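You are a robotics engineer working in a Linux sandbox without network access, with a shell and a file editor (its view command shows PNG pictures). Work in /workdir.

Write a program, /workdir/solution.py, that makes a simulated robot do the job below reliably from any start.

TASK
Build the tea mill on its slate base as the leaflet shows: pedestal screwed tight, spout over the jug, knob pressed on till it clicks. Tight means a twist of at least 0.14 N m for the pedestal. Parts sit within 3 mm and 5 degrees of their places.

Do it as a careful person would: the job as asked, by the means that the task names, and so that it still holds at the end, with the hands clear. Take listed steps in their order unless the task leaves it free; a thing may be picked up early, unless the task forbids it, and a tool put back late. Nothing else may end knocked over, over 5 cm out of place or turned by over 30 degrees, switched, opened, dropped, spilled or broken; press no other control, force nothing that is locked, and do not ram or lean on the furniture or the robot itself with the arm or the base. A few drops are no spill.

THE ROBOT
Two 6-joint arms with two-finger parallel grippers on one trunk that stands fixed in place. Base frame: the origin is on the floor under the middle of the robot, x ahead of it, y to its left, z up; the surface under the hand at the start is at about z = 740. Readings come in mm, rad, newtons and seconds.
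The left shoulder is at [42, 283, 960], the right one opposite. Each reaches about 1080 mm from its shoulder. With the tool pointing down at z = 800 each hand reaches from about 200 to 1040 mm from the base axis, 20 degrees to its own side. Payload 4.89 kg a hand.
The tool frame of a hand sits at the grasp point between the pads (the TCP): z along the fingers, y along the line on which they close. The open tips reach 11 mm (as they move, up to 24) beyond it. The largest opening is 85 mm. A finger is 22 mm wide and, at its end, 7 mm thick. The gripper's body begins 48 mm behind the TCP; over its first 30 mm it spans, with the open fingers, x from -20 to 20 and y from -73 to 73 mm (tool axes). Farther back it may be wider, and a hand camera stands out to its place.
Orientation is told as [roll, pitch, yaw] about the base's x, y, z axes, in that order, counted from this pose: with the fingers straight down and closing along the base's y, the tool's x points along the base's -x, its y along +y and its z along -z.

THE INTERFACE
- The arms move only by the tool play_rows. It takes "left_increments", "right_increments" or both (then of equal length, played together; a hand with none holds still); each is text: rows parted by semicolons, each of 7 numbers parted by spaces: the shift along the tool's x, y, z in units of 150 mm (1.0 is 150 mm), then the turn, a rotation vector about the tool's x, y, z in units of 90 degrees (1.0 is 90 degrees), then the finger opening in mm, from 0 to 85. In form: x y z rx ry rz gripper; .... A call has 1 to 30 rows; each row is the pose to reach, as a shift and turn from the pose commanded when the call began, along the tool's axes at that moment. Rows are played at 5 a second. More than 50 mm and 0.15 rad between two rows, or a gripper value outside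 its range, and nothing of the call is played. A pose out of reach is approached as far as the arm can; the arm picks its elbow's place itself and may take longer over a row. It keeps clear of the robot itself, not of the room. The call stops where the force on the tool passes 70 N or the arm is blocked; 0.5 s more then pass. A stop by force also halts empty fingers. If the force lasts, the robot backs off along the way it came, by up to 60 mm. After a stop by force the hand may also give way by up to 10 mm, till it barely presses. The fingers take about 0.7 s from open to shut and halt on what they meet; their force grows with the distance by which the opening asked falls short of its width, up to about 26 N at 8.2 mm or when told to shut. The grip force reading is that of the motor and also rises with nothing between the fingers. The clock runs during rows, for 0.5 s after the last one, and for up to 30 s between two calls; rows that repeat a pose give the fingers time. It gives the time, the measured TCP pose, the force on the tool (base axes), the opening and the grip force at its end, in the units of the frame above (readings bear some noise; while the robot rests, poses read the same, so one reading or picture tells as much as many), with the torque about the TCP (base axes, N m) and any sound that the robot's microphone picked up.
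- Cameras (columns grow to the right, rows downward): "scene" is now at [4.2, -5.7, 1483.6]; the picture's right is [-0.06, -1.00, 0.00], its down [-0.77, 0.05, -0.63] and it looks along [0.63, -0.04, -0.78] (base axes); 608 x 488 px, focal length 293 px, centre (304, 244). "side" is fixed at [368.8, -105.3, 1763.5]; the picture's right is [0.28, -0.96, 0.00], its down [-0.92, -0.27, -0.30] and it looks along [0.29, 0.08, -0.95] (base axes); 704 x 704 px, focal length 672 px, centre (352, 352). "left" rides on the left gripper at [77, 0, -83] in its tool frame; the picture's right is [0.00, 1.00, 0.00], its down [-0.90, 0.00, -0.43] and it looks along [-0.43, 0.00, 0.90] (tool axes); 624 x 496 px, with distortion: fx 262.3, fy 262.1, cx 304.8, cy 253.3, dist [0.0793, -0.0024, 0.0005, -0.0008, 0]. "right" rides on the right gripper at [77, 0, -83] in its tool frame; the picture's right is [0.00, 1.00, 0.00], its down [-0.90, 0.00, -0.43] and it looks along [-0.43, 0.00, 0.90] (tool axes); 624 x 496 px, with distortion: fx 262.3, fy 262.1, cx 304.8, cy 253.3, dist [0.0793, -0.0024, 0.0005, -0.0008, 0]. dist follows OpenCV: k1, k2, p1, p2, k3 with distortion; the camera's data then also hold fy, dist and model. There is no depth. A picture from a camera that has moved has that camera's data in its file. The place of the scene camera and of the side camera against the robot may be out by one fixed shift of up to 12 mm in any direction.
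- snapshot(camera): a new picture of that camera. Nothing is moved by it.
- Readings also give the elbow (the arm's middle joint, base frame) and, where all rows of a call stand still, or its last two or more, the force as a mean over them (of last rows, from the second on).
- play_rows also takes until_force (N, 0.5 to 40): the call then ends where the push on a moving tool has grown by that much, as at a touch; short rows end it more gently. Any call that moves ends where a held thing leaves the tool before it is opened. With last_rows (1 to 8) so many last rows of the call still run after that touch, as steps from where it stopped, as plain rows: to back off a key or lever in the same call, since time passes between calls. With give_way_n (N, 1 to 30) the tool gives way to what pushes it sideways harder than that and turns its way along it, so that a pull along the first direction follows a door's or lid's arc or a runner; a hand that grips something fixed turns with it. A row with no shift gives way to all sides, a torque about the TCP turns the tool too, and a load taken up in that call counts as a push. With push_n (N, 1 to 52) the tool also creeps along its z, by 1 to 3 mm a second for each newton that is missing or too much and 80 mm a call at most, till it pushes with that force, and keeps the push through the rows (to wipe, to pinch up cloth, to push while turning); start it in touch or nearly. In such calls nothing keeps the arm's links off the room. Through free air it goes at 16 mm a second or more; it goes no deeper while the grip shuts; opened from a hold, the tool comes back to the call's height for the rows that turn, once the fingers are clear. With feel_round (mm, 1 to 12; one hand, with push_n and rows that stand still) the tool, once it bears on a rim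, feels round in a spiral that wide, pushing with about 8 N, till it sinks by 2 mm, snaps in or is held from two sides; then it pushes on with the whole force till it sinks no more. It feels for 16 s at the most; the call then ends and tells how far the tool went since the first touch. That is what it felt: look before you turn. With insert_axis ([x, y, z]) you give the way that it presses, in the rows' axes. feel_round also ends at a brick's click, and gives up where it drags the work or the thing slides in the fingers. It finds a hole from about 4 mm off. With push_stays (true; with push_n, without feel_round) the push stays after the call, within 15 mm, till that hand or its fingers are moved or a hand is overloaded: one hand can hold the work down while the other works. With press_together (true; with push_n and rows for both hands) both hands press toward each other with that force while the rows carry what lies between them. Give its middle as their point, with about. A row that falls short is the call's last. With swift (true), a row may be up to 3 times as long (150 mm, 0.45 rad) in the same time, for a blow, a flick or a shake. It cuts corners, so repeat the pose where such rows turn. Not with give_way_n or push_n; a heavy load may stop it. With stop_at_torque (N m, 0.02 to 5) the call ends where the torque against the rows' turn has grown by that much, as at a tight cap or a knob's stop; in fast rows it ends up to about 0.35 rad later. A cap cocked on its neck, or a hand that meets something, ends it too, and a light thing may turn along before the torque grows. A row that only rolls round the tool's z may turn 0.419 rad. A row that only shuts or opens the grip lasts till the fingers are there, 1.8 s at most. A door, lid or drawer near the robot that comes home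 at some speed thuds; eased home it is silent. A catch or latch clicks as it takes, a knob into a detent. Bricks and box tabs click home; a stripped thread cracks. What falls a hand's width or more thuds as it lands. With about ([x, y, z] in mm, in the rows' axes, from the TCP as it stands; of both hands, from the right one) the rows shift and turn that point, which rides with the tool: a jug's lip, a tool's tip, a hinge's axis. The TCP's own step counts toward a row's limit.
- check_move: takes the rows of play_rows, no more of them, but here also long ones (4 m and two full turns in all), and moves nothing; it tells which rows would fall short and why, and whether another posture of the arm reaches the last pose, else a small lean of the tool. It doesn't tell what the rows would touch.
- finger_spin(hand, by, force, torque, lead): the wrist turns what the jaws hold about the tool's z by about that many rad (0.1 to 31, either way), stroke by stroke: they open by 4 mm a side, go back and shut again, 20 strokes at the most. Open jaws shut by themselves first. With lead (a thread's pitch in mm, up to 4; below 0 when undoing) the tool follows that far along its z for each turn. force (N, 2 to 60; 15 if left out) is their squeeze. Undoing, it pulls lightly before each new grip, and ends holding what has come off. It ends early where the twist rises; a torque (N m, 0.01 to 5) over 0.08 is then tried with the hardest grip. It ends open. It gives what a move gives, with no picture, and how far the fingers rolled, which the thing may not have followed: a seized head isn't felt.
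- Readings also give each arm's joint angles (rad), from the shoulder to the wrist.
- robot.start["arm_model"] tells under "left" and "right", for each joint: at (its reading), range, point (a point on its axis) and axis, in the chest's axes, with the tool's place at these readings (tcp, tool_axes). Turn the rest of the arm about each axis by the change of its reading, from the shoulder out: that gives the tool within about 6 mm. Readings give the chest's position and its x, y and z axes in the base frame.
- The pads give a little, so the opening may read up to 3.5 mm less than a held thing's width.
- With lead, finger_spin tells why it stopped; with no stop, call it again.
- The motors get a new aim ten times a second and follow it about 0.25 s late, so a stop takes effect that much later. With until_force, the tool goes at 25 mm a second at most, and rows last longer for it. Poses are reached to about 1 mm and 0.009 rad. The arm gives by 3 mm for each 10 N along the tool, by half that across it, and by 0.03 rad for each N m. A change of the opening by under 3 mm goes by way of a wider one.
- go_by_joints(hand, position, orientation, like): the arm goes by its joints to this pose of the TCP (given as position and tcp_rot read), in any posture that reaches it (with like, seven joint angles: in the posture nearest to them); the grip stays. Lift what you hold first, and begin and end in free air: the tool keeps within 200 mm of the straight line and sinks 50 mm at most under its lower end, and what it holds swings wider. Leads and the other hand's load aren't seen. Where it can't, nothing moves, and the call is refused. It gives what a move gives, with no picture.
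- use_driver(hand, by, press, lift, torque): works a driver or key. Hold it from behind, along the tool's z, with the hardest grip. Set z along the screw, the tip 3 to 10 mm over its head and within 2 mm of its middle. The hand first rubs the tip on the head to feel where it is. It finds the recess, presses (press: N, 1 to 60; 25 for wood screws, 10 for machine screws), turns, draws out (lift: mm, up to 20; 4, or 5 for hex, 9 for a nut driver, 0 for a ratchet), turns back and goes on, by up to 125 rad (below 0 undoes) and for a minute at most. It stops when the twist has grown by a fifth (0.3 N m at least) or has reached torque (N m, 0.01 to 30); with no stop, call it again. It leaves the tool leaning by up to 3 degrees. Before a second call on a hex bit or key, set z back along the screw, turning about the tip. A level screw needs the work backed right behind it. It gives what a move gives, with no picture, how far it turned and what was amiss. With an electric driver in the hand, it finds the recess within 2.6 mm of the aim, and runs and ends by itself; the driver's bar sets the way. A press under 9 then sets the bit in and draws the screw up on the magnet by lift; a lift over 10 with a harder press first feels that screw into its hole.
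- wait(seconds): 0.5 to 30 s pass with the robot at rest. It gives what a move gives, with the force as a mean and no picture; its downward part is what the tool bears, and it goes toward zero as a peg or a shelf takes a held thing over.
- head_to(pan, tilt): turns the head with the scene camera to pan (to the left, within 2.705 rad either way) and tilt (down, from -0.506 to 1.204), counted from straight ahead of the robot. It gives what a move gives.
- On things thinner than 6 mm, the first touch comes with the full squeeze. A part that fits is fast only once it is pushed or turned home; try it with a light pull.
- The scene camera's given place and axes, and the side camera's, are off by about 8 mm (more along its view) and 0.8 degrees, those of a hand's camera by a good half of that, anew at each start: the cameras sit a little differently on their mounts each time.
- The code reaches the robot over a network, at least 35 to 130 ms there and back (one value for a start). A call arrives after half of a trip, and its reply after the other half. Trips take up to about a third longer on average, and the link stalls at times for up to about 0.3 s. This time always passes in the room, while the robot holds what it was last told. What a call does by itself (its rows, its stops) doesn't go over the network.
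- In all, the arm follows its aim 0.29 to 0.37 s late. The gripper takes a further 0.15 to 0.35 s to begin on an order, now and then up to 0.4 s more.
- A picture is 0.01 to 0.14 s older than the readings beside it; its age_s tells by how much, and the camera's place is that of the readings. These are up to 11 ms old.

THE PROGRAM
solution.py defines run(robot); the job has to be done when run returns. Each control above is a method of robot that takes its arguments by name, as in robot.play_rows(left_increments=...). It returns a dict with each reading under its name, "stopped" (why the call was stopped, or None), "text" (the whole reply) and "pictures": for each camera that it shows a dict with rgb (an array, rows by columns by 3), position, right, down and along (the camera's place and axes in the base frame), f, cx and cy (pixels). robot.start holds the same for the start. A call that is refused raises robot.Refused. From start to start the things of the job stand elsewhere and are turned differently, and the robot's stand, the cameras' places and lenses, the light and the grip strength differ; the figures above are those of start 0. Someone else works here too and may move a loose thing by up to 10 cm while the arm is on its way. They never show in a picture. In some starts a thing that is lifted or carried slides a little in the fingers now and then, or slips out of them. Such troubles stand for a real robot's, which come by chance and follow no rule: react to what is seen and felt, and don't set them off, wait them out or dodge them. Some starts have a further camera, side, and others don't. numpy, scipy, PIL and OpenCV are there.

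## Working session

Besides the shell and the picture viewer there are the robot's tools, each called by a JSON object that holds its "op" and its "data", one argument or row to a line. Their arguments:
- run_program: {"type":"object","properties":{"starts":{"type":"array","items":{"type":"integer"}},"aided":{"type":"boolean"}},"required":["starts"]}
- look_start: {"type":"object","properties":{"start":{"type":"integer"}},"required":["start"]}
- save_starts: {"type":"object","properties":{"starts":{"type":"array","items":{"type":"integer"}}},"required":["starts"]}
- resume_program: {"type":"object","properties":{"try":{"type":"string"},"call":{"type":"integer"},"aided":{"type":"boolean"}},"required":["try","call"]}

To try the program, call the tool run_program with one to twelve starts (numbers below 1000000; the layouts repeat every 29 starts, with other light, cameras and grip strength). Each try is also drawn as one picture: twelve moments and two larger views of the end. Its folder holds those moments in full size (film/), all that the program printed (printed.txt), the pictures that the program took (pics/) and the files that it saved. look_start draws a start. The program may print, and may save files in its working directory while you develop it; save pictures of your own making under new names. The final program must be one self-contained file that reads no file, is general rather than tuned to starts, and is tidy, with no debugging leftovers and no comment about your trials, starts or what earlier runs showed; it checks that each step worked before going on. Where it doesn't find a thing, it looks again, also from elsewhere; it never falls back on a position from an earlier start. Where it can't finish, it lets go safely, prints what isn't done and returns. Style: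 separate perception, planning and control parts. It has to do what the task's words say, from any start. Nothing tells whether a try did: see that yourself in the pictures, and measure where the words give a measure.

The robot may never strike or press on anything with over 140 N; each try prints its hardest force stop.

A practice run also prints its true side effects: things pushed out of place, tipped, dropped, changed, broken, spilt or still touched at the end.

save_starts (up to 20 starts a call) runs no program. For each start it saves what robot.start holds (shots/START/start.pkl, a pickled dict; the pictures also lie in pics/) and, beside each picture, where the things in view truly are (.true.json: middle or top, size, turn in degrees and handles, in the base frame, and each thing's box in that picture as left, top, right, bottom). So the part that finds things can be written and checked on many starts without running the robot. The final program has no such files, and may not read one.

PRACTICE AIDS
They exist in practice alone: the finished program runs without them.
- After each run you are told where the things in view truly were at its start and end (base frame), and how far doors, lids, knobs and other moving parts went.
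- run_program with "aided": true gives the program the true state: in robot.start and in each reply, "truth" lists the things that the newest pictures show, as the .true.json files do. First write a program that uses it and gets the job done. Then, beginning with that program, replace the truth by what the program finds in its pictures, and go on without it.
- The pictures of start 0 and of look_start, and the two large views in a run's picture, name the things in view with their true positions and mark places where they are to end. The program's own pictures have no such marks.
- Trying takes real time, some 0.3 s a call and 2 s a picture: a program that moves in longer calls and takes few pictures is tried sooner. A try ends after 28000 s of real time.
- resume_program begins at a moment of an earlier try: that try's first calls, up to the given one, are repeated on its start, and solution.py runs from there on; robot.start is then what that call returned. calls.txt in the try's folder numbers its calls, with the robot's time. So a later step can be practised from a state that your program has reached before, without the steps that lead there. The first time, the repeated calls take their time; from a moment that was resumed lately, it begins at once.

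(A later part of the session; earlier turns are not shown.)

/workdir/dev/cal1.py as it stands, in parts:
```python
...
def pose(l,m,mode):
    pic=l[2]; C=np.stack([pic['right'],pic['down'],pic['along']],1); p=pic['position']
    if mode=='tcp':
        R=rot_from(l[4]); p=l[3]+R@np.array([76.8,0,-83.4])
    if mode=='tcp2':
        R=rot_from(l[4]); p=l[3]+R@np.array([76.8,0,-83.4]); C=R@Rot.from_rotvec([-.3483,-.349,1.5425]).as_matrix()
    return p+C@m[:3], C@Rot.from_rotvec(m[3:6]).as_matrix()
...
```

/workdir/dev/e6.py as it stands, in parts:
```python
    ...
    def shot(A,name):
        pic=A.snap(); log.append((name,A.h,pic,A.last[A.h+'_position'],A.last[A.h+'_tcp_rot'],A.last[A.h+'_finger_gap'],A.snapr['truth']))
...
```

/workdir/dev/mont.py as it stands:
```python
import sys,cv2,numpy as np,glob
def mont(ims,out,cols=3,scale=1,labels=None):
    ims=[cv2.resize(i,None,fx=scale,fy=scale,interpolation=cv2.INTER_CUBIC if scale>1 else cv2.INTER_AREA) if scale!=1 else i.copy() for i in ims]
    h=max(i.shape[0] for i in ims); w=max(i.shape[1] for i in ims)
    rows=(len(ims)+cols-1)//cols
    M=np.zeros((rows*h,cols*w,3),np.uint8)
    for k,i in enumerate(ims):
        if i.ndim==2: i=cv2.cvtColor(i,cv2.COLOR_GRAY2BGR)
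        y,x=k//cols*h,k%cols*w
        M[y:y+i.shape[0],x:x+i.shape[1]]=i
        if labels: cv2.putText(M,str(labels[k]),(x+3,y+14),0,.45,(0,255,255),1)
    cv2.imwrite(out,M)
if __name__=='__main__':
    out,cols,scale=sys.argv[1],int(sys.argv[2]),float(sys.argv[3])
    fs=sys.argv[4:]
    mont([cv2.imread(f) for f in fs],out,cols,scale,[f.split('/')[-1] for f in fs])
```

View /workdir/tmp/a.png

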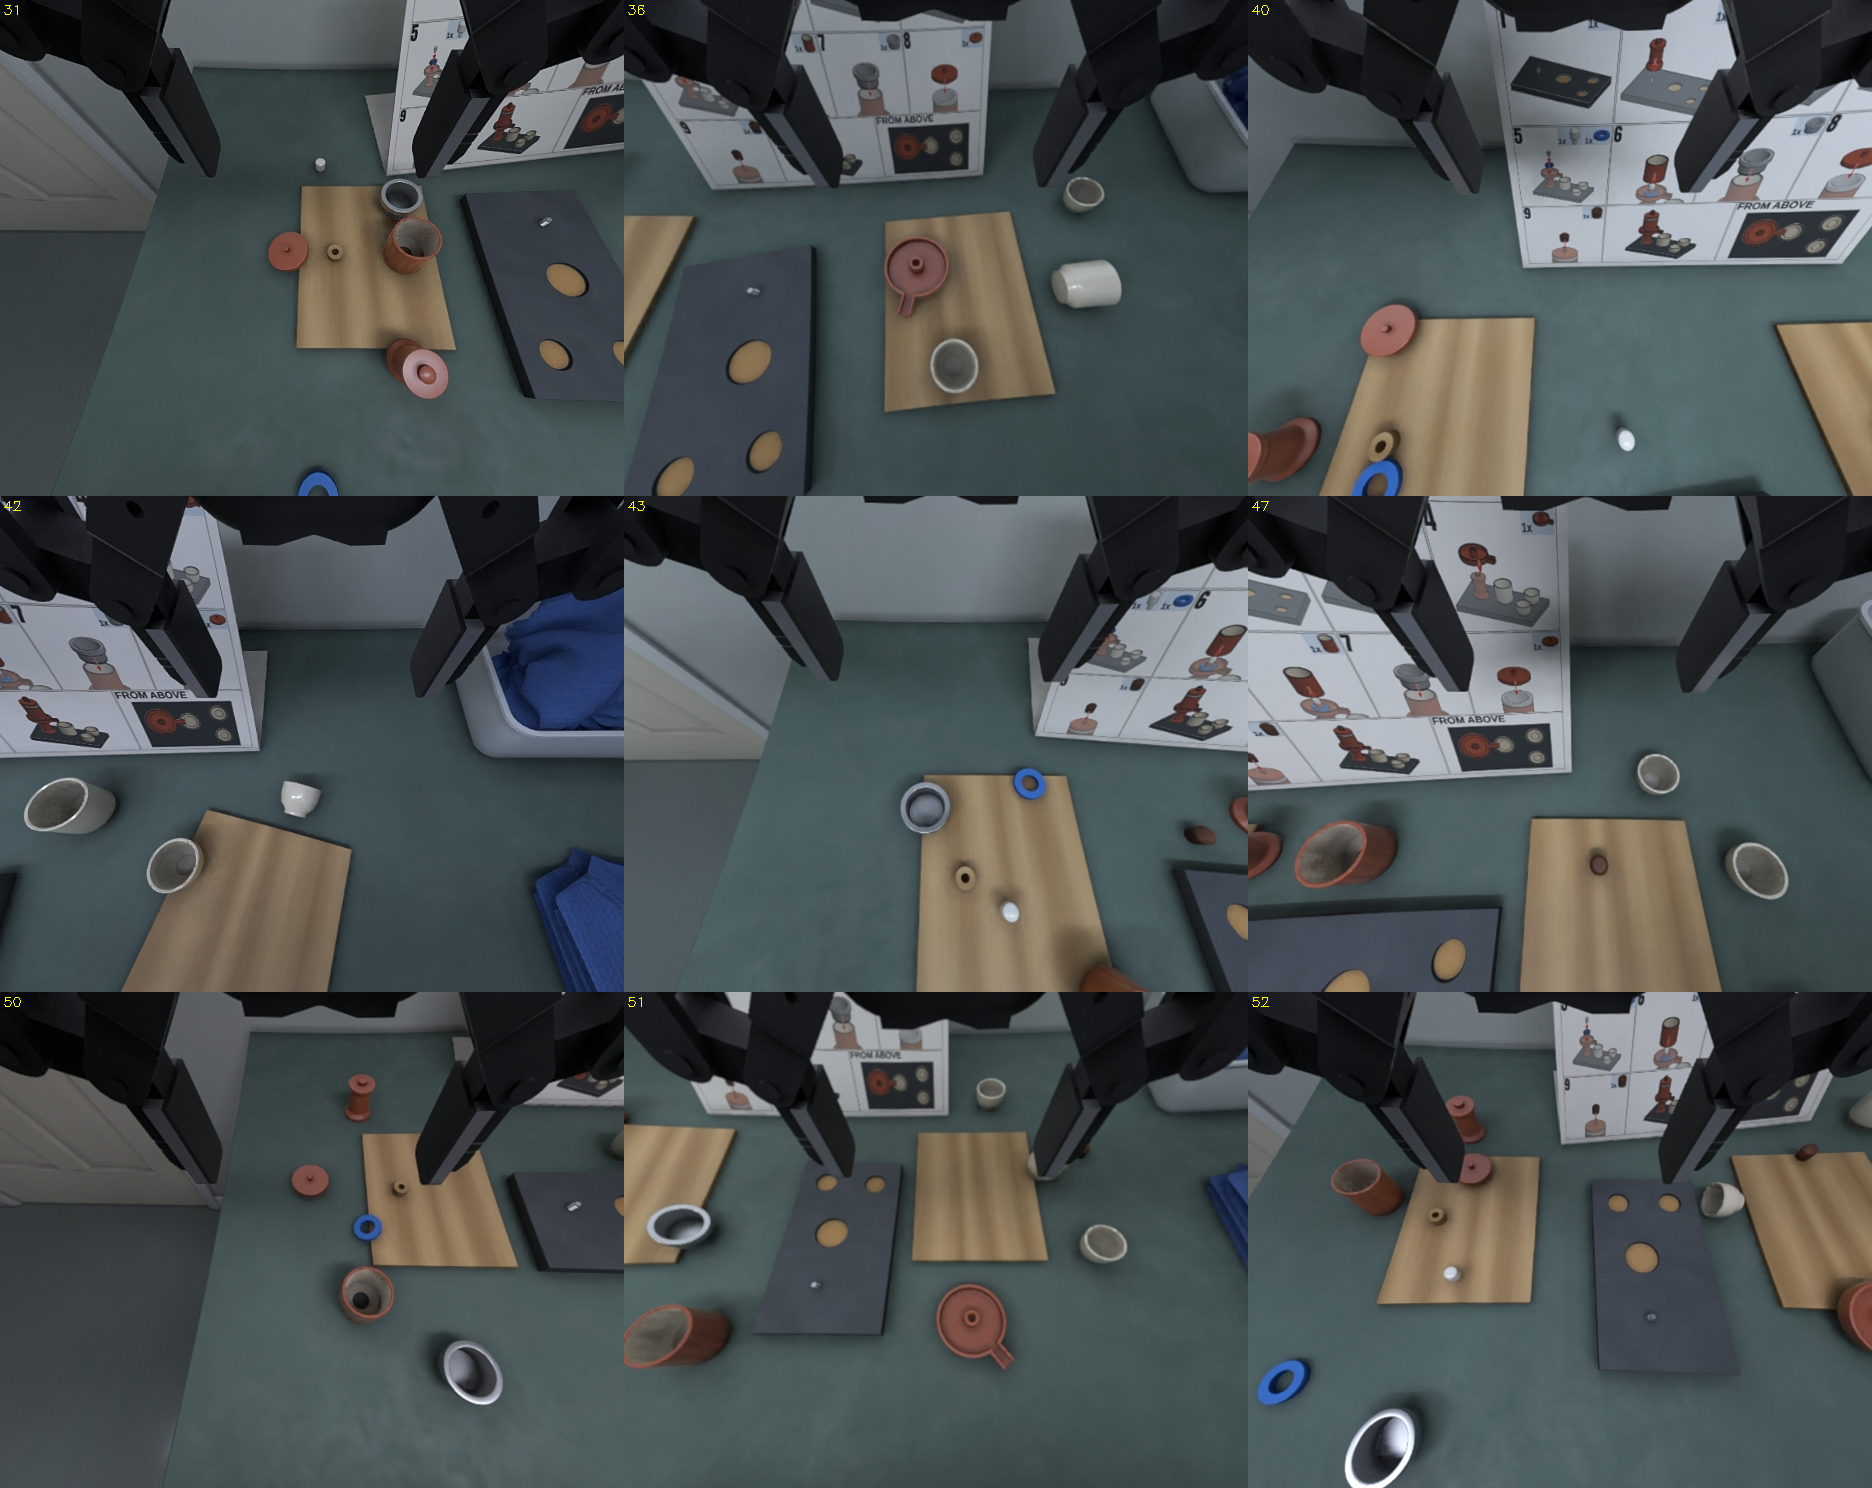

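```bash
cd /workdir; mkdir -p src; cat > src/a_head.py <<'EOF'
"""Build the tea mill on its slate base, as its leaflet shows.

Order of the leaflet: pedestal (screwed on the stud), jug and cups, spout dish,
seal ring and valve core, pot, strainer, lid, knob (pressed on).

The file has these parts, each using only the ones before it:
geometry, catalogue of shapes, perception, planning, control, and the job.
Lengths are in mm, angles in rad, forces in N.
"""
from dataclasses import dataclass, field, replace

import cv2
import numpy as np
from scipy import ndimage
from scipy.spatial.transform import Rotation


# =============================================================================
# Geometry
# =============================================================================

UP = np.array([0.0, 0.0, 1.0])
TOOL_DOWN = np.diag([-1.0, 1.0, -1.0])


def norm(vectors):
    return np.linalg.norm(vectors, axis=-1)


def unit(vectors):
    vectors = np.asarray(vectors, float)
    return vectors / np.maximum(norm(vectors), 1e-9)[..., None]


def wrap(angle):
    return (angle + np.pi) % (2 * np.pi) - np.pi


def heading(angle):
    """Level unit vector(s) at the given angle(s) from the x axis."""
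    return np.stack([np.cos(angle), np.sin(angle), np.zeros_like(angle, float)], -1)


def turn(vector):
    """Rotation matrix of a rotation vector."""
    return cv2.Rodrigues(np.asarray(vector, float))[0]


def turn_vector(matrix):
    return Rotation.from_matrix(matrix).as_rotvec()


def swing(source, target):
    """The shortest rotation that takes one unit vector to another."""
    axis = np.cross(source, target)
    angle = np.arctan2(norm(axis), np.dot(source, target))
    if norm(axis) < 1e-9:
        axis = np.cross(source, [0.6, 0.8, 0.0])
    return turn(unit(axis) * angle)


def tool_axes(yaw, pitch=0.0, roll=0.0):
    """Axes of a tool whose orientation is told as the robot tells it."""
    return Rotation.from_euler("xyz", [roll, pitch, yaw]).as_matrix() @ TOOL_DOWN


@dataclass(frozen=True, eq=False)
class Pose:
    """A frame: its origin and its axes (columns) in the frame that holds it."""
    origin: np.ndarray = field(default_factory=lambda: np.zeros(3))
    axes: np.ndarray = field(default_factory=lambda: np.eye(3))

    def __matmul__(self, inner):
        return Pose(self.outward(inner.origin), self.axes @ inner.axes)

    def inverse(self):
        return Pose(-self.origin @ self.axes, self.axes.T)

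    def outward(self, points):
        return np.asarray(points, float) @ self.axes.T + self.origin

    def inward(self, points):
        return (np.asarray(points, float) - self.origin) @ self.axes

    def shifted(self, shift):
        return Pose(self.origin + shift, self.axes)

    def twisted(self, twist):
        """Moved by a shift and a rotation vector, both in its own axes."""
        return self @ Pose(np.asarray(twist[:3], float), turn(twist[3:]))

    def twist_to(self, other):
        step = self.inverse() @ other
        return np.r_[step.origin, turn_vector(step.axes)]

    @property
    def axis(self):
        return self.axes[:, 2]

    @property
    def tilt(self):
        return float(np.arccos(np.clip(self.axes[2, 2], -1, 1)))

    @property
    def yaw(self):
        return float(np.arctan2(self.axes[1, 0], self.axes[0, 0]))


def level_pose(x, y, z, yaw=0.0):
    return Pose(np.array([x, y, z], float), turn(UP * yaw))


EOF
cat > src/b_shapes.py <<'EOF'
# =============================================================================
# Catalogue: the shapes of the things, each in its own frame (z up, foot at 0)
# =============================================================================

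class Lathe:
    """A body of revolution.

    The profile is a list of (radius, height) that runs outward along the
    underside, up the outside and back inward over the top.
    """
    CELL = 0.25
    MARGIN = 2.0

    def __init__(self, profile, centre=(0, 0), drawn=None):
        self.profile = np.array(profile, float)
        self.centre = np.array([*centre, 0.0])
        self.radius, self.height = self.profile.max(0)
        step = np.roll(self.profile, -1, 0) - self.profile
        self.normals = unit(step[:, ::-1] * [1, -1])
        before = np.roll(self.normals, 1, 0)
        bend = np.arctan2(before[:, 0] * self.normals[:, 1] - before[:, 1] * self.normals[:, 0],
                          (before * self.normals).sum(1))
        corners = [i for i in drawn or range(len(profile))
                   if self.profile[i, 0] > 0 and (drawn or bend[i] > 0)]
        counts = [int(np.clip(2.0 * self.profile[i, 0], 16, 56)) for i in corners]
        self._corner = np.repeat(corners, counts)
        self._ray = heading(np.concatenate([np.arange(n) * 2 * np.pi / n for n in counts]))
        self._sharp = np.abs(bend[self._corner]) > 0.7
        sides = [] if drawn else np.flatnonzero((self.normals[:, 0] > 0.1) & (step[:, 1] > 2.5))
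        counts = [int(np.ceil(step[i, 1] / 3)) for i in sides]
        self._side = np.repeat(sides, counts).astype(int)
        share = np.array([(k + 0.5) / n for n in counts for k in range(n)]).reshape(-1, 1)
        self._side_at = self.profile[self._side] + share * step[self._side]
        self._solid = self._section()

    def _section(self):
        """Bitmap of the half section, slightly thinned so that rays may graze it."""
        size = ((self.profile.max(0) + 2 * self.MARGIN) / self.CELL).astype(int)
        outline = np.where(self.profile[:, :1] > 0, self.profile, self.profile - [self.MARGIN, 0])
        section = np.zeros(size[::-1], np.uint8)
        cv2.fillPoly(section, [np.round((outline + self.MARGIN) / self.CELL).astype(np.int32)], 1)
        return cv2.erode(section, np.ones((4, 4), np.uint8), anchor=(2, 2)) > 0

    def contains(self, points):
        points = points - self.centre
        rows, columns = self._solid.shape
        column = ((np.hypot(points[..., 0], points[..., 1]) + self.MARGIN) / self.CELL).astype(int)
        row = ((points[..., 2] + self.MARGIN) / self.CELL).astype(int)
        return self._solid[row.clip(0, rows - 1), column.clip(0, columns - 1)]

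    def hides(self, points, eye):
        """Which points the body hides from the eye."""
        middle = self.centre + UP * self.height / 2
        reach = np.hypot(self.radius, self.height / 2)
        sight = unit(eye - points)
        along = ((middle - points) * sight).sum(1)
        half = np.sqrt(np.maximum(reach ** 2 - norm(middle - points) ** 2 + along ** 2, 0))
        near, far = np.maximum(along - half, 0.8), along + half
        crossing = np.flatnonzero(far > near)
        depth = np.linspace(near[crossing], far[crossing], int(reach) + 8, axis=1)
        hidden = np.zeros(len(points), bool)
        hidden[crossing] = self.contains(
            points[crossing, None] + sight[crossing, None] * depth[..., None]).any(1)
        return hidden

    def edges(self, eye):
        """Points and directions of the outlines and creases that face the eye."""
        eye = eye - self.centre
        radius, height = self.profile[self._corner].T
        outward, upward = self._ray @ eye - radius, eye[2] - height
        facing = [self.normals[i, 0] * outward + self.normals[i, 1] * upward > 0
                  for i in (self._corner - 1, self._corner)]
        shown = (facing[0] != facing[1]) | (facing[0] & self._sharp)
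        points = [(self._ray * radius[:, None] + UP * height[:, None])[shown]]
        tangents = [(self._ray[:, [1, 0, 2]] * [-1, 1, 0])[shown]]
        (radius, height), (normal_r, normal_z) = self._side_at.T, self.normals[self._side].T
        cosine = ((normal_r * radius - normal_z * (eye[2] - height))
                  / (normal_r * (np.hypot(eye[0], eye[1]) + 1e-6)))
        grazed = np.abs(cosine) < 1
        for sign in (1, -1):
            ray = heading(np.arctan2(eye[1], eye[0]) + sign * np.arccos(cosine.clip(-1, 1)))
            points.append((ray * radius[:, None] + UP * height[:, None])[grazed])
            tangents.append((UP * normal_r[:, None] - ray * normal_z[:, None])[grazed])
        return np.concatenate(points) + self.centre, np.concatenate(tangents)


class Lines:
    """Straight edges, each given as (start, end, normal of a face it needs in view)."""

    def __init__(self, segments, spacing):
        rows = []
        for start, end, normal in np.array(segments, float):
            count = max(2, int(norm(end - start) / spacing))
            rows += [(start + (end - start) * (k + 0.5) / count, unit(end - start), normal)
                     for k in range(count)]
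        self._points, self._tangents, self._normals = np.array(rows).transpose(1, 0, 2)

    def hides(self, points, eye):
        return np.zeros(len(points), bool)

    def edges(self, eye):
        shown = (unit(eye - self._points) * self._normals).sum(1) > 0.05
        return self._points[shown], self._tangents[shown]


def slab_edges(length, width, height, spacing):
    corners = np.array([[1, 1, 0], [-1, 1, 0], [-1, -1, 0], [1, -1, 0]]) * [length / 2, width / 2, 0]
    segments = []
    for start, end in zip(corners, np.roll(corners, -1, 0)):
        segments.append((start + UP * height, end + UP * height, UP))
        segments.append((start, end, unit(start + end)))
    return Lines(segments, spacing)


@dataclass(frozen=True, eq=False)
class Shape:
    """How a thing looks: its pieces, the first being its body."""
    name: str
    pieces: tuple
    round: bool = True

    @property
    def body(self):
        return self.pieces[0]

    def hides(self, points, eye):
        return np.any([piece.hides(points, eye) for piece in self.pieces], 0)

    def edges(self, eye):
        """Points and directions of the edges that an eye at this place sees."""
        points, tangents = map(np.concatenate, zip(*(piece.edges(eye) for piece in self.pieces)))
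        seen = ~self.hides(points, eye)
        return points[seen], tangents[seen]


def recess(centre, radius):
    """A cork-floored seat sunk into the slate."""
    floor = radius - 1.4
    return Lathe([(0, 10), (radius + 8, 10), (radius + 8, SLATE_TOP), (radius, SLATE_TOP),
                  (floor, SEAT_FLOOR), (0, SEAT_FLOOR)], centre, drawn=(3, 4))


SLATE_SIZE = (260.0, 150.0)
SLATE_TOP, SEAT_FLOOR = 20.0, 16.0
STUD_AT, JUG_AT, CUPS_AT = (-75.0, 12.0), (3.0, 12.0), ((88.0, 37.0), (88.0, -37.0))
BOARD_TOP = 8.0

PROFILES = dict(
    pedestal=[(0, 12), (4.2, 12), (4.2, 0), (24, 0), (24, 6), (18, 12), (18, 46), (22, 53), (22, 56), (7.5, 56), (7.5, 62), (0, 63.5)],
    jug=[(0, 0), (20, 0), (20, 5), (27, 11), (28, 56), (25, 56), (24, 13), (14, 7), (0, 7)],
    cup=[(0, 0), (13, 0), (13, 5), (20, 11), (24, 22), (25, 36), (22, 36), (21, 22), (17, 12), (10, 8), (0, 8)],
    dish=[(0, 0), (24, 0), (41, 9), (42, 22), (38, 22), (38, 13), (10, 13), (10, 31), (5.5, 31), (5.5, 18), (0, 18)],
    ring=[(11, 0), (20, 0), (20, 8), (11, 8)],
    core=[(0, 0), (4.5, 0), (4.5, 11), (8, 11), (8, 24), (6.5, 26), (0, 26)],
    pot=[(11, 0), (27, 0), (29, 4), (29, 58), (25.5, 58), (25.5, 8), (11, 6)],
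    strainer=[(0, 0), (24, 0), (24, 22), (29, 22), (29, 31), (22, 31), (22, 2), (0, 2)],
    lid=[(0, 0), (21, 0), (21, 6), (29, 6), (29, 14), (4, 14), (4, 22), (0, 22)],
    knob=[(0, 9), (4.2, 9), (4.2, 0), (9, 0), (10, 14), (6.5, 20), (0, 20)],
    boss=[(5.5, 0), (11, 0), (11, 13), (5.5, 13)],
)
SHAPES = {name: Shape(name, (Lathe(profile),)) for name, profile in PROFILES.items()}
SLATE = Shape("slate", (
    slab_edges(*SLATE_SIZE, SLATE_TOP, 6),
    Lathe([(0, 18), (4, 18), (4, 30.5), (3, 32), (0, 32)], STUD_AT),
    recess(JUG_AT, 22.3), *(recess(at, 15.6) for at in CUPS_AT)), round=False)


@dataclass(frozen=True, eq=False)
class Thing:
    """A shape at a pose; `support` is the share of its edges that were seen there."""
    shape: Shape
    pose: Pose
    support: float = 0.0

    def at(self, pose):
        return replace(self, pose=pose)

    def hides(self, points, eye):
        return self.shape.hides(self.pose.inward(points), self.pose.inward(eye))


EOF
cat > src/c_fit.py <<'EOF'
# =============================================================================
# Perception: pictures, and fitting shapes to their edges
# =============================================================================

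CAMERA_IN_TOOL = np.array([76.8, 0.0, -83.4])
CAMERA_AXES = turn([-0.3483, -0.3490, 1.5425])


def fingertip(gap):
    """How far the fingertips reach beyond the TCP at this opening."""
    return float(np.interp(gap, [0, 20, 40, 58, 70, 85], [24.0, 23.9, 22.4, 19.4, 16.2, 10.8]))


def gripper_boxes(gap):
    """The gripper as boxes (low corner, high corner) in the tool frame."""
    tip, inner = fingertip(gap), gap / 2
    finger = np.array([[(-11, inner, tip - 38), (11, inner + 7.5, tip)],
                       [(-9, inner, tip - 40), (9, inner + 14, tip - 5)],
                       [(-19, inner + 2, tip - 58), (19, inner + 26, tip - 36)],
                       [(-20, min(inner, 14), -80), (20, 52 + gap / 4, tip - 54)]])
    mirrored = finger * [1, -1, 1]
    palm = [[(-34, -38, -142), (34, 38, -50)]]
    return np.concatenate([finger, np.sort(mirrored, 1), palm])


class Mount:
    """How a hand camera really sits, against where the robot says it does."""

    def __init__(self):
        self.error = np.zeros(6)
        self.colour_balance = np.ones(3)


class Picture:
    """One picture of a hand camera, with the tool's pose as it was taken."""

    def __init__(self, shot, tool, gap, mount):
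        self.rgb = np.asarray(shot["rgb"])
        self.tool, self.gap, self.mount = tool, gap, mount
        self.focal = np.array([shot["f"], shot.get("fy", shot["f"])], float)
        self.centre = np.array([shot["cx"], shot["cy"]], float)
        self.distortion = np.array(shot.get("dist", np.zeros(5)), float)
        self.size = np.array(self.rgb.shape[1::-1])
        told = np.stack([shot["right"], shot["down"], shot["along"]], 1)
        self.nominal = Pose(tool.outward(CAMERA_IN_TOOL), Rotation.from_matrix(told).as_matrix())
        self.tone = cv2.GaussianBlur(np.log(self.rgb.astype(np.float32) + 30), (0, 0), 0.6)
        self.boxes = gripper_boxes(gap)

    @property
    def camera(self):
        return self.nominal.twisted(self.mount.error)

    def project(self, points):
        """Pixel places of points; those behind or far beside the view land outside."""
        local = self.camera.inward(points)
        depth = np.maximum(local[..., 2], 1e-3)
        x, y = (local[..., 0] / depth).clip(-2.5, 2.5), (local[..., 1] / depth).clip(-2.5, 2.5)
        k1, k2, p1, p2, k3 = self.distortion
        r2 = x * x + y * y
        radial = 1 + r2 * (k1 + r2 * (k2 + r2 * k3))
        bent = np.stack([x * radial + 2 * p1 * x * y + p2 * (r2 + 2 * x * x),
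                         y * radial + p1 * (r2 + 2 * y * y) + 2 * p2 * x * y], -1)
        return bent * self.focal + self.centre

    def frames(self, pixels, margin=4):
        return ((pixels > margin) & (pixels < self.size - 1 - margin)).all(-1)

    def gripper_hides(self, points):
        start = self.tool.inward(points)[:, None]
        sight = self.tool.inward(self.camera.origin) - start + 1e-9
        low, high = (self.boxes[:, 0] - start) / sight, (self.boxes[:, 1] - start) / sight
        enter, leave = np.minimum(low, high).max(-1), np.maximum(low, high).min(-1)
        return ((leave > enter) & (leave > 0) & (enter < 1)).any(1)

    def shows(self, points, obstacles=()):
        """Which points are in the picture and not hidden by the gripper or an obstacle."""
        shown = self.frames(self.project(points)) & ~self.gripper_hides(points)
        for thing in obstacles:
            shown[shown] = ~thing.hides(points[shown], self.camera.origin)
        return shown


def sample(image, pixels):
    """Image values at pixel places of the form (rows, columns, 2)."""
    pixels = pixels.astype(np.float32)
    return cv2.remap(image, pixels[..., 0], pixels[..., 1], cv2.INTER_LINEAR,
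                     borderMode=cv2.BORDER_REPLICATE)


def visible_edges(thing, picture, obstacles=()):
    """A thing's edge points in view: places, pixels, pixel normals, pixels per mm of shift."""
    points, tangents = thing.shape.edges(thing.pose.inward(picture.camera.origin))
    points, tangents = thing.pose.outward(points), tangents @ thing.pose.axes.T
    shown = picture.shows(points, obstacles)
    points, tangents = points[shown], tangents[shown]
    nudged = picture.project(points[:, None] + np.r_[np.zeros((1, 3)), 0.1 * np.eye(3)])
    pixels, slopes = nudged[:, 0], (nudged[:, 1:] - nudged[:, :1]) / 0.1
    normals = unit(np.einsum("ni,nij->nj", tangents, slopes))[:, ::-1] * [1, -1]
    return points, pixels, normals, np.einsum("nij,nj->ni", slopes, normals)


def find_edges(picture, pixels, normals, blur):
    """Offset along each normal of the likeliest edge within about `blur` pixels, and its weight."""
    step = 0.5
    reach = np.ceil((2.2 * blur + 1) / step)
    offsets = np.arange(-reach - 1, reach + 2) * step
    beside = normals[:, ::-1] * [1, -1]
    line = pixels[:, None] + normals[:, None] * offsets[:, None]
    tones = sum(sample(picture.tone, line + shift * beside[:, None]) for shift in (-1, 0, 1)) / 3
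    change = (tones[:, 2:] - tones[:, :-2]) / (2 * step)
    grey = change.mean(-1, keepdims=True)
    strength = np.sqrt(grey[..., 0] ** 2 + 2.0 * ((change - grey) ** 2).sum(-1))
    left, middle, right = strength[:, :-2], strength[:, 1:-1], strength[:, 2:]
    peak = (middle > left) & (middle >= right)
    place = offsets[2:-2] + 0.5 * step * (left - right) / np.where(peak, left - 2 * middle + right, -1)
    clarity = np.where(peak, middle ** 2 / (middle ** 2 + 0.04 ** 2), 0)
    best = (clarity * np.exp(-0.5 * (place / blur) ** 2)).argmax(1)
    rows = np.arange(len(pixels))
    return place[rows, best], clarity[rows, best]


@dataclass
class EdgeMatches:
    """Edge points of a model against the edges found near them in one picture."""
    points: np.ndarray
    slopes: np.ndarray
    offsets: np.ndarray
    clarity: np.ndarray

    def weights(self, blur):
        return self.clarity / (1 + (self.offsets / (0.7 * blur)) ** 2)

    def rates(self, frame):
        """Change of the points' pixel offsets for a twist of this frame that carries them."""
        return np.c_[self.slopes @ frame.axes,
                     np.cross(self.points - frame.origin, self.slopes) @ frame.axes]

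    @property
    def hits(self):
        return np.minimum(2 * self.clarity, 1) * np.exp(-0.5 * (self.offsets / 0.8) ** 2)


def match_edges(thing, picture, blur, obstacles=()):
    points, pixels, normals, slopes = visible_edges(thing, picture, obstacles)
    if not len(points):
        return EdgeMatches(points, slopes, np.zeros(0), np.zeros(0))
    return EdgeMatches(points, slopes, *find_edges(picture, pixels, normals, blur))


FREE = (20, 20, 20, 0.5, 0.5, 0.5)
LEVEL = (20, 20, 20, 1e-4, 1e-4, 0.5)
ON_TABLE = (20, 20, 1e-2, 1e-4, 1e-4, 0.5)
WIDE, NARROW = (4, 4, 3, 3, 2, 2, 1.4, 1.4, 1, 1), (2, 2, 1.4, 1.4, 1, 1)
EDGE_NOISE = 1.5


def fit(thing, pictures, spread=FREE, blurs=WIDE, obstacles=()):
    """Move a thing till its edges lie on the pictures' edges.

    `spread` tells how far it may stray from its given pose, along and about
    its own axes; `obstacles` gives the things that may hide it in a picture.
    """
    prior = thing.pose
    stiffness = np.diag(1 / np.array(spread, float) ** 2)
    if thing.shape.round:
        stiffness[5, 5] = 1e8
    for blur in blurs:
        matches = [match_edges(thing, picture, blur, obstacles(picture) if obstacles else ())
                   for picture in pictures]
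        normal, pull = stiffness.copy(), stiffness @ thing.pose.twist_to(prior)
        for match in matches:
            rates = match.rates(thing.pose)
            weighted = rates.T * match.weights(blur) / EDGE_NOISE ** 2
            normal += weighted @ rates
            pull += weighted @ match.offsets
        thing = thing.at(thing.pose.twisted(np.linalg.solve(normal, pull)))
    hits = np.concatenate([match.hits for match in matches])
    return replace(thing, support=float(hits.sum() / (len(hits) + 5)))


def calibrate(mounts, slate, pictures, blurs=(8, 8, 6, 4, 4, 3, 2, 2, 1.4, 1, 1, 1)):
    """Fit the cameras' mounts and the slate's pose together; gives the slate."""
    spread = np.r_[(30, 30, 4, 1e-4, 1e-4, 0.5), np.tile((4, 4, 4, 0.01, 0.01, 0.01), len(mounts))]
    stiffness = np.diag(1 / spread ** 2)
    prior = slate.pose
    for blur in blurs:
        normal = stiffness.copy()
        pull = stiffness @ np.concatenate([slate.pose.twist_to(prior)] + [-m.error for m in mounts])
        support = []
        for picture in pictures:
            match = match_edges(slate, picture, blur)
            rates = np.zeros((len(match.points), len(spread)))
            rates[:, :6] = match.rates(slate.pose)
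            column = 6 + 6 * mounts.index(picture.mount)
            rates[:, column:column + 6] = -match.rates(picture.camera)
            weighted = rates.T * match.weights(blur) / EDGE_NOISE ** 2
            normal += weighted @ rates
            pull += weighted @ match.offsets
            support.append(match.hits.sum() / (len(match.hits) + 5))
        steps = np.linalg.solve(normal, pull).reshape(-1, 6)
        slate = slate.at(slate.pose.twisted(steps[0]))
        for mount, step in zip(mounts, steps[1:]):
            mount.error = mount.error + step
    return slate, support


EOF
cat > dev/S.py <<'EOF'
"dev access to the source pieces"
import glob,pickle,sys,time,json
from mont import mont
for _f in sorted(glob.glob('/workdir/src/[a-z]_*.py')): exec(compile(open(_f).read(),_f,'exec'))
np.set_printoptions(precision=3,suppress=True,linewidth=200)
gam=lambda x:(255*(x/255.)**.7).astype(np.uint8)
KEY={'pedestal':'pedestal','serving jug':'jug','sipping cup':'cup','spout dish':'dish','blue seal ring':'ring','valve core':'core','brewing pot':'pot','steel strainer':'strainer','brewing pot lid':'lid','wooden knob':'knob'}
def pic_of(l,mounts):
    r=l[4]; gap=l[5] if len(l)>5 and np.isscalar(l[5]) else 85
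    return Picture(l[2],Pose(np.array(l[3],float),tool_axes(r[2],r[1],r[0])),gap,mounts[l[1]])
def true_slate(T):
    t=[t for t in T if t['name']=='slate base'][0]
    return Thing(SLATE,level_pose(t['centre'][0],t['centre'][1],740,np.radians(t['yaw'])))
def overlay(things,pic,half=None,size=300,obstacles=(),centre=None):
    pts=[visible_edges(t,pic,obstacles)[1] for t in things]
    q=np.concatenate(pts) if len(pts) else np.zeros((0,2))
    if len(q)==0: q=pic.size[None]/2
    c=(q.max(0)+q.min(0))/2 if centre is None else centre; half=half or (np.ptp(q,axis=0).max()*.6+5)
    s=size/(2*half); M=np.array([[-s,0,size/2+s*c[0]],[0,-s,size/2+s*c[1]]])
    im=gam(cv2.warpAffine(pic.rgb[...,::-1].copy(),M,(size,size),flags=cv2.INTER_CUBIC))
    for k,p in enumerate(pts):
        for u in p@M[:,:2].T+M[:,2]: cv2.circle(im,(int(u[0]*8),int(u[1]*8)),7,[(0,255,0),(0,255,255),(255,0,255)][k%3],-1,cv2.LINE_AA,3)
    return im
EOF
cat > dev/v.py <<'EOF'
from S import *
for d in sorted(glob.glob('runs/010*')):
    log,T,_=pickle.load(open(d+'/log.pkl','rb'))
    for mode in (0,1):
        M={'left':Mount(),'right':Mount()}
        P=[pic_of(l,M) for l in log]
        if mode:
            for p in P: p.nominal=Pose(p.nominal.origin,p.tool.axes@CAMERA_AXES)
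        s0=true_slate(T); t=time.time()
        s,sup=calibrate([M['left'],M['right']],s0,P)
        print(d[-2:],mode,s0.pose.twist_to(s.pose)[[0,1,2]],'%.2f'%np.degrees(s0.pose.twist_to(s.pose)[5]),M['left'].error,M['right'].error,'%.3f'%np.mean(sup[12:]),'%.1f'%(time.time()-t))
EOF
python3 dev/v.py
```

```text
31 0 [ 0.143  0.248 -0.334] 0.39 [-0.898 -5.86   1.798  0.004 -0.003 -0.001] [-1.891 -0.91  20.149  0.003  0.002  0.01 ] 0.800 1.6
31 1 [ 0.449  0.068 -0.259] 0.39 [-0.878 -5.729  1.659  0.004 -0.002 -0.002] [-1.824 -1.023 19.988  0.002  0.003  0.009] 0.801 2.0
36 0 [ 0.152 -0.096 -0.426] -0.39 [ 1.875 -1.037  8.262 -0.005  0.001  0.005] [-1.077 -2.694  0.79  -0.002 -0.004  0.007] 0.742 1.6
36 1 [ 0.019  0.068 -0.248] -0.32 [ 1.478 -0.839  8.201 -0.005  0.004  0.004] [-1.34  -2.904  0.585 -0.004 -0.002  0.005] 0.735 1.7
40 0 [ 0.059 -0.124  0.124] -0.32 [4.35  0.2   0.924 0.    0.007 0.001] [-0.94   0.615  2.987 -0.003  0.003 -0.005] 0.765 1.7
40 1 [ 0.055 -0.281  0.121] -0.23 [ 4.122  0.672  0.939  0.003  0.009 -0.   ] [-1.156  0.473  2.969 -0.004  0.005 -0.006] 0.740 1.4
42 0 [ 0.559 -0.143 -0.235] -0.32 [-1.543 -0.122 -7.521  0.    -0.002  0.002] [-0.602  2.382  0.469 -0.01  -0.003  0.004] 0.802 1.6
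42 1 [ 0.389 -0.232 -0.141] -0.31 [-1.515  0.155 -7.593  0.001 -0.001  0.001] [-0.715  2.672  0.512 -0.009 -0.002  0.004] 0.800 1.6
43 0 [ 0.262  0.284 -0.004] 0.12 [-0.079 -2.438  3.119  0.002 -0.006 -0.004] [-1.174 -5.119  1.258 -0.009  0.005  0.001] 0.764 1.8
43 1 [0.259 0.095 0.221] 0.19 [-0.372 -2.151  3.045  0.003 -0.005 -0.004] [-1.277 -5.181  1.065 -0.011  0.006  0.   ] 0.766 1.8
47 0 [ 0.025 -0.093 -0.315] -0.05 [-0.064 -1.499  4.308 -0.002  0.006 -0.001] [ 4.029  2.008  7.876 -0.004 -0.004 -0.005] 0.770 1.7
47 1 [-0.036 -0.086 -0.253] 0.04 [-0.128 -1.211  4.4   -0.001  0.007 -0.002] [ 4.052  1.896  7.848 -0.005 -0.003 -0.006] 0.765 1.7
50 0 [-0.275  0.579  0.068] 0.34 [ 0.305  0.927  2.446  0.005 -0.003 -0.004] [-1.892 -0.795 -3.818 -0.001 -0.001  0.   ] 0.774 1.8
50 1 [-0.108  0.185  0.337] 0.39 [ 0.334  1.217  2.284  0.005 -0.002 -0.004] [-1.918 -1.141 -4.036 -0.004  0.001 -0.003] 0.770 1.7
51 0 [ 0.024 -0.642 -0.367] 0.18 [-0.06  -4.299 -1.442  0.007 -0.     0.   ] [ 0.712 -4.741 -6.968  0.002  0.     0.004] 0.741 1.9
51 1 [ 0.129 -0.382  0.128] 0.22 [-0.151 -3.846 -1.768  0.008  0.001 -0.001] [ 0.973 -4.825 -7.471  0.001  0.001  0.002] 0.747 1.7
52 0 [-0.469 -0.155 -0.046] -0.13 [-3.112 -0.45   2.973 -0.003  0.005 -0.004] [ 3.874 -4.287  8.472 -0.003 -0.001 -0.001] 0.772 1.7
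52 1 [-0.349 -0.225  0.242] -0.07 [-3.177  0.097  2.845 -0.001  0.006 -0.006] [ 4.067 -4.189  8.17  -0.003 -0.    -0.003] 0.777 1.9
53 0 [ 0.028  0.178 -0.055] -0.04 [-1.568  1.846 -4.792  0.002 -0.004 -0.008] [-1.898  1.486  1.889 -0.     0.001  0.003] 0.776 2.0
53 1 [ 0.037 -0.04   0.31 ] 0.02 [-1.555  2.285 -5.108  0.003 -0.003 -0.009] [-2.175  1.037  1.443 -0.003  0.002  0.003] 0.769 2.5
```

```bash
cd /workdir; ls; ls src dev runs; wc -l src/*
```

```text
dev
pics
runs
shots
solution.py
src
start0
tmp
dev:
S.py
cal0.py
cal1.py
cam.py
e1.py
e2.py
e3.py
e4.py
e5.py
e6.py
leaf.py
lib0.py
mont.py
v.py

runs:
003_start0
004_start0
005_start0
006_start0
007_start0
008_start0
010_start31
010_start36
010_start40
010_start42
010_start43
010_start47
010_start50
010_start51
010_start52
010_start53

src:
a_head.py
b_shapes.py
c_fit.py
  112 src/a_head.py
  181 src/b_shapes.py
  206 src/c_fit.py
  499 total
```

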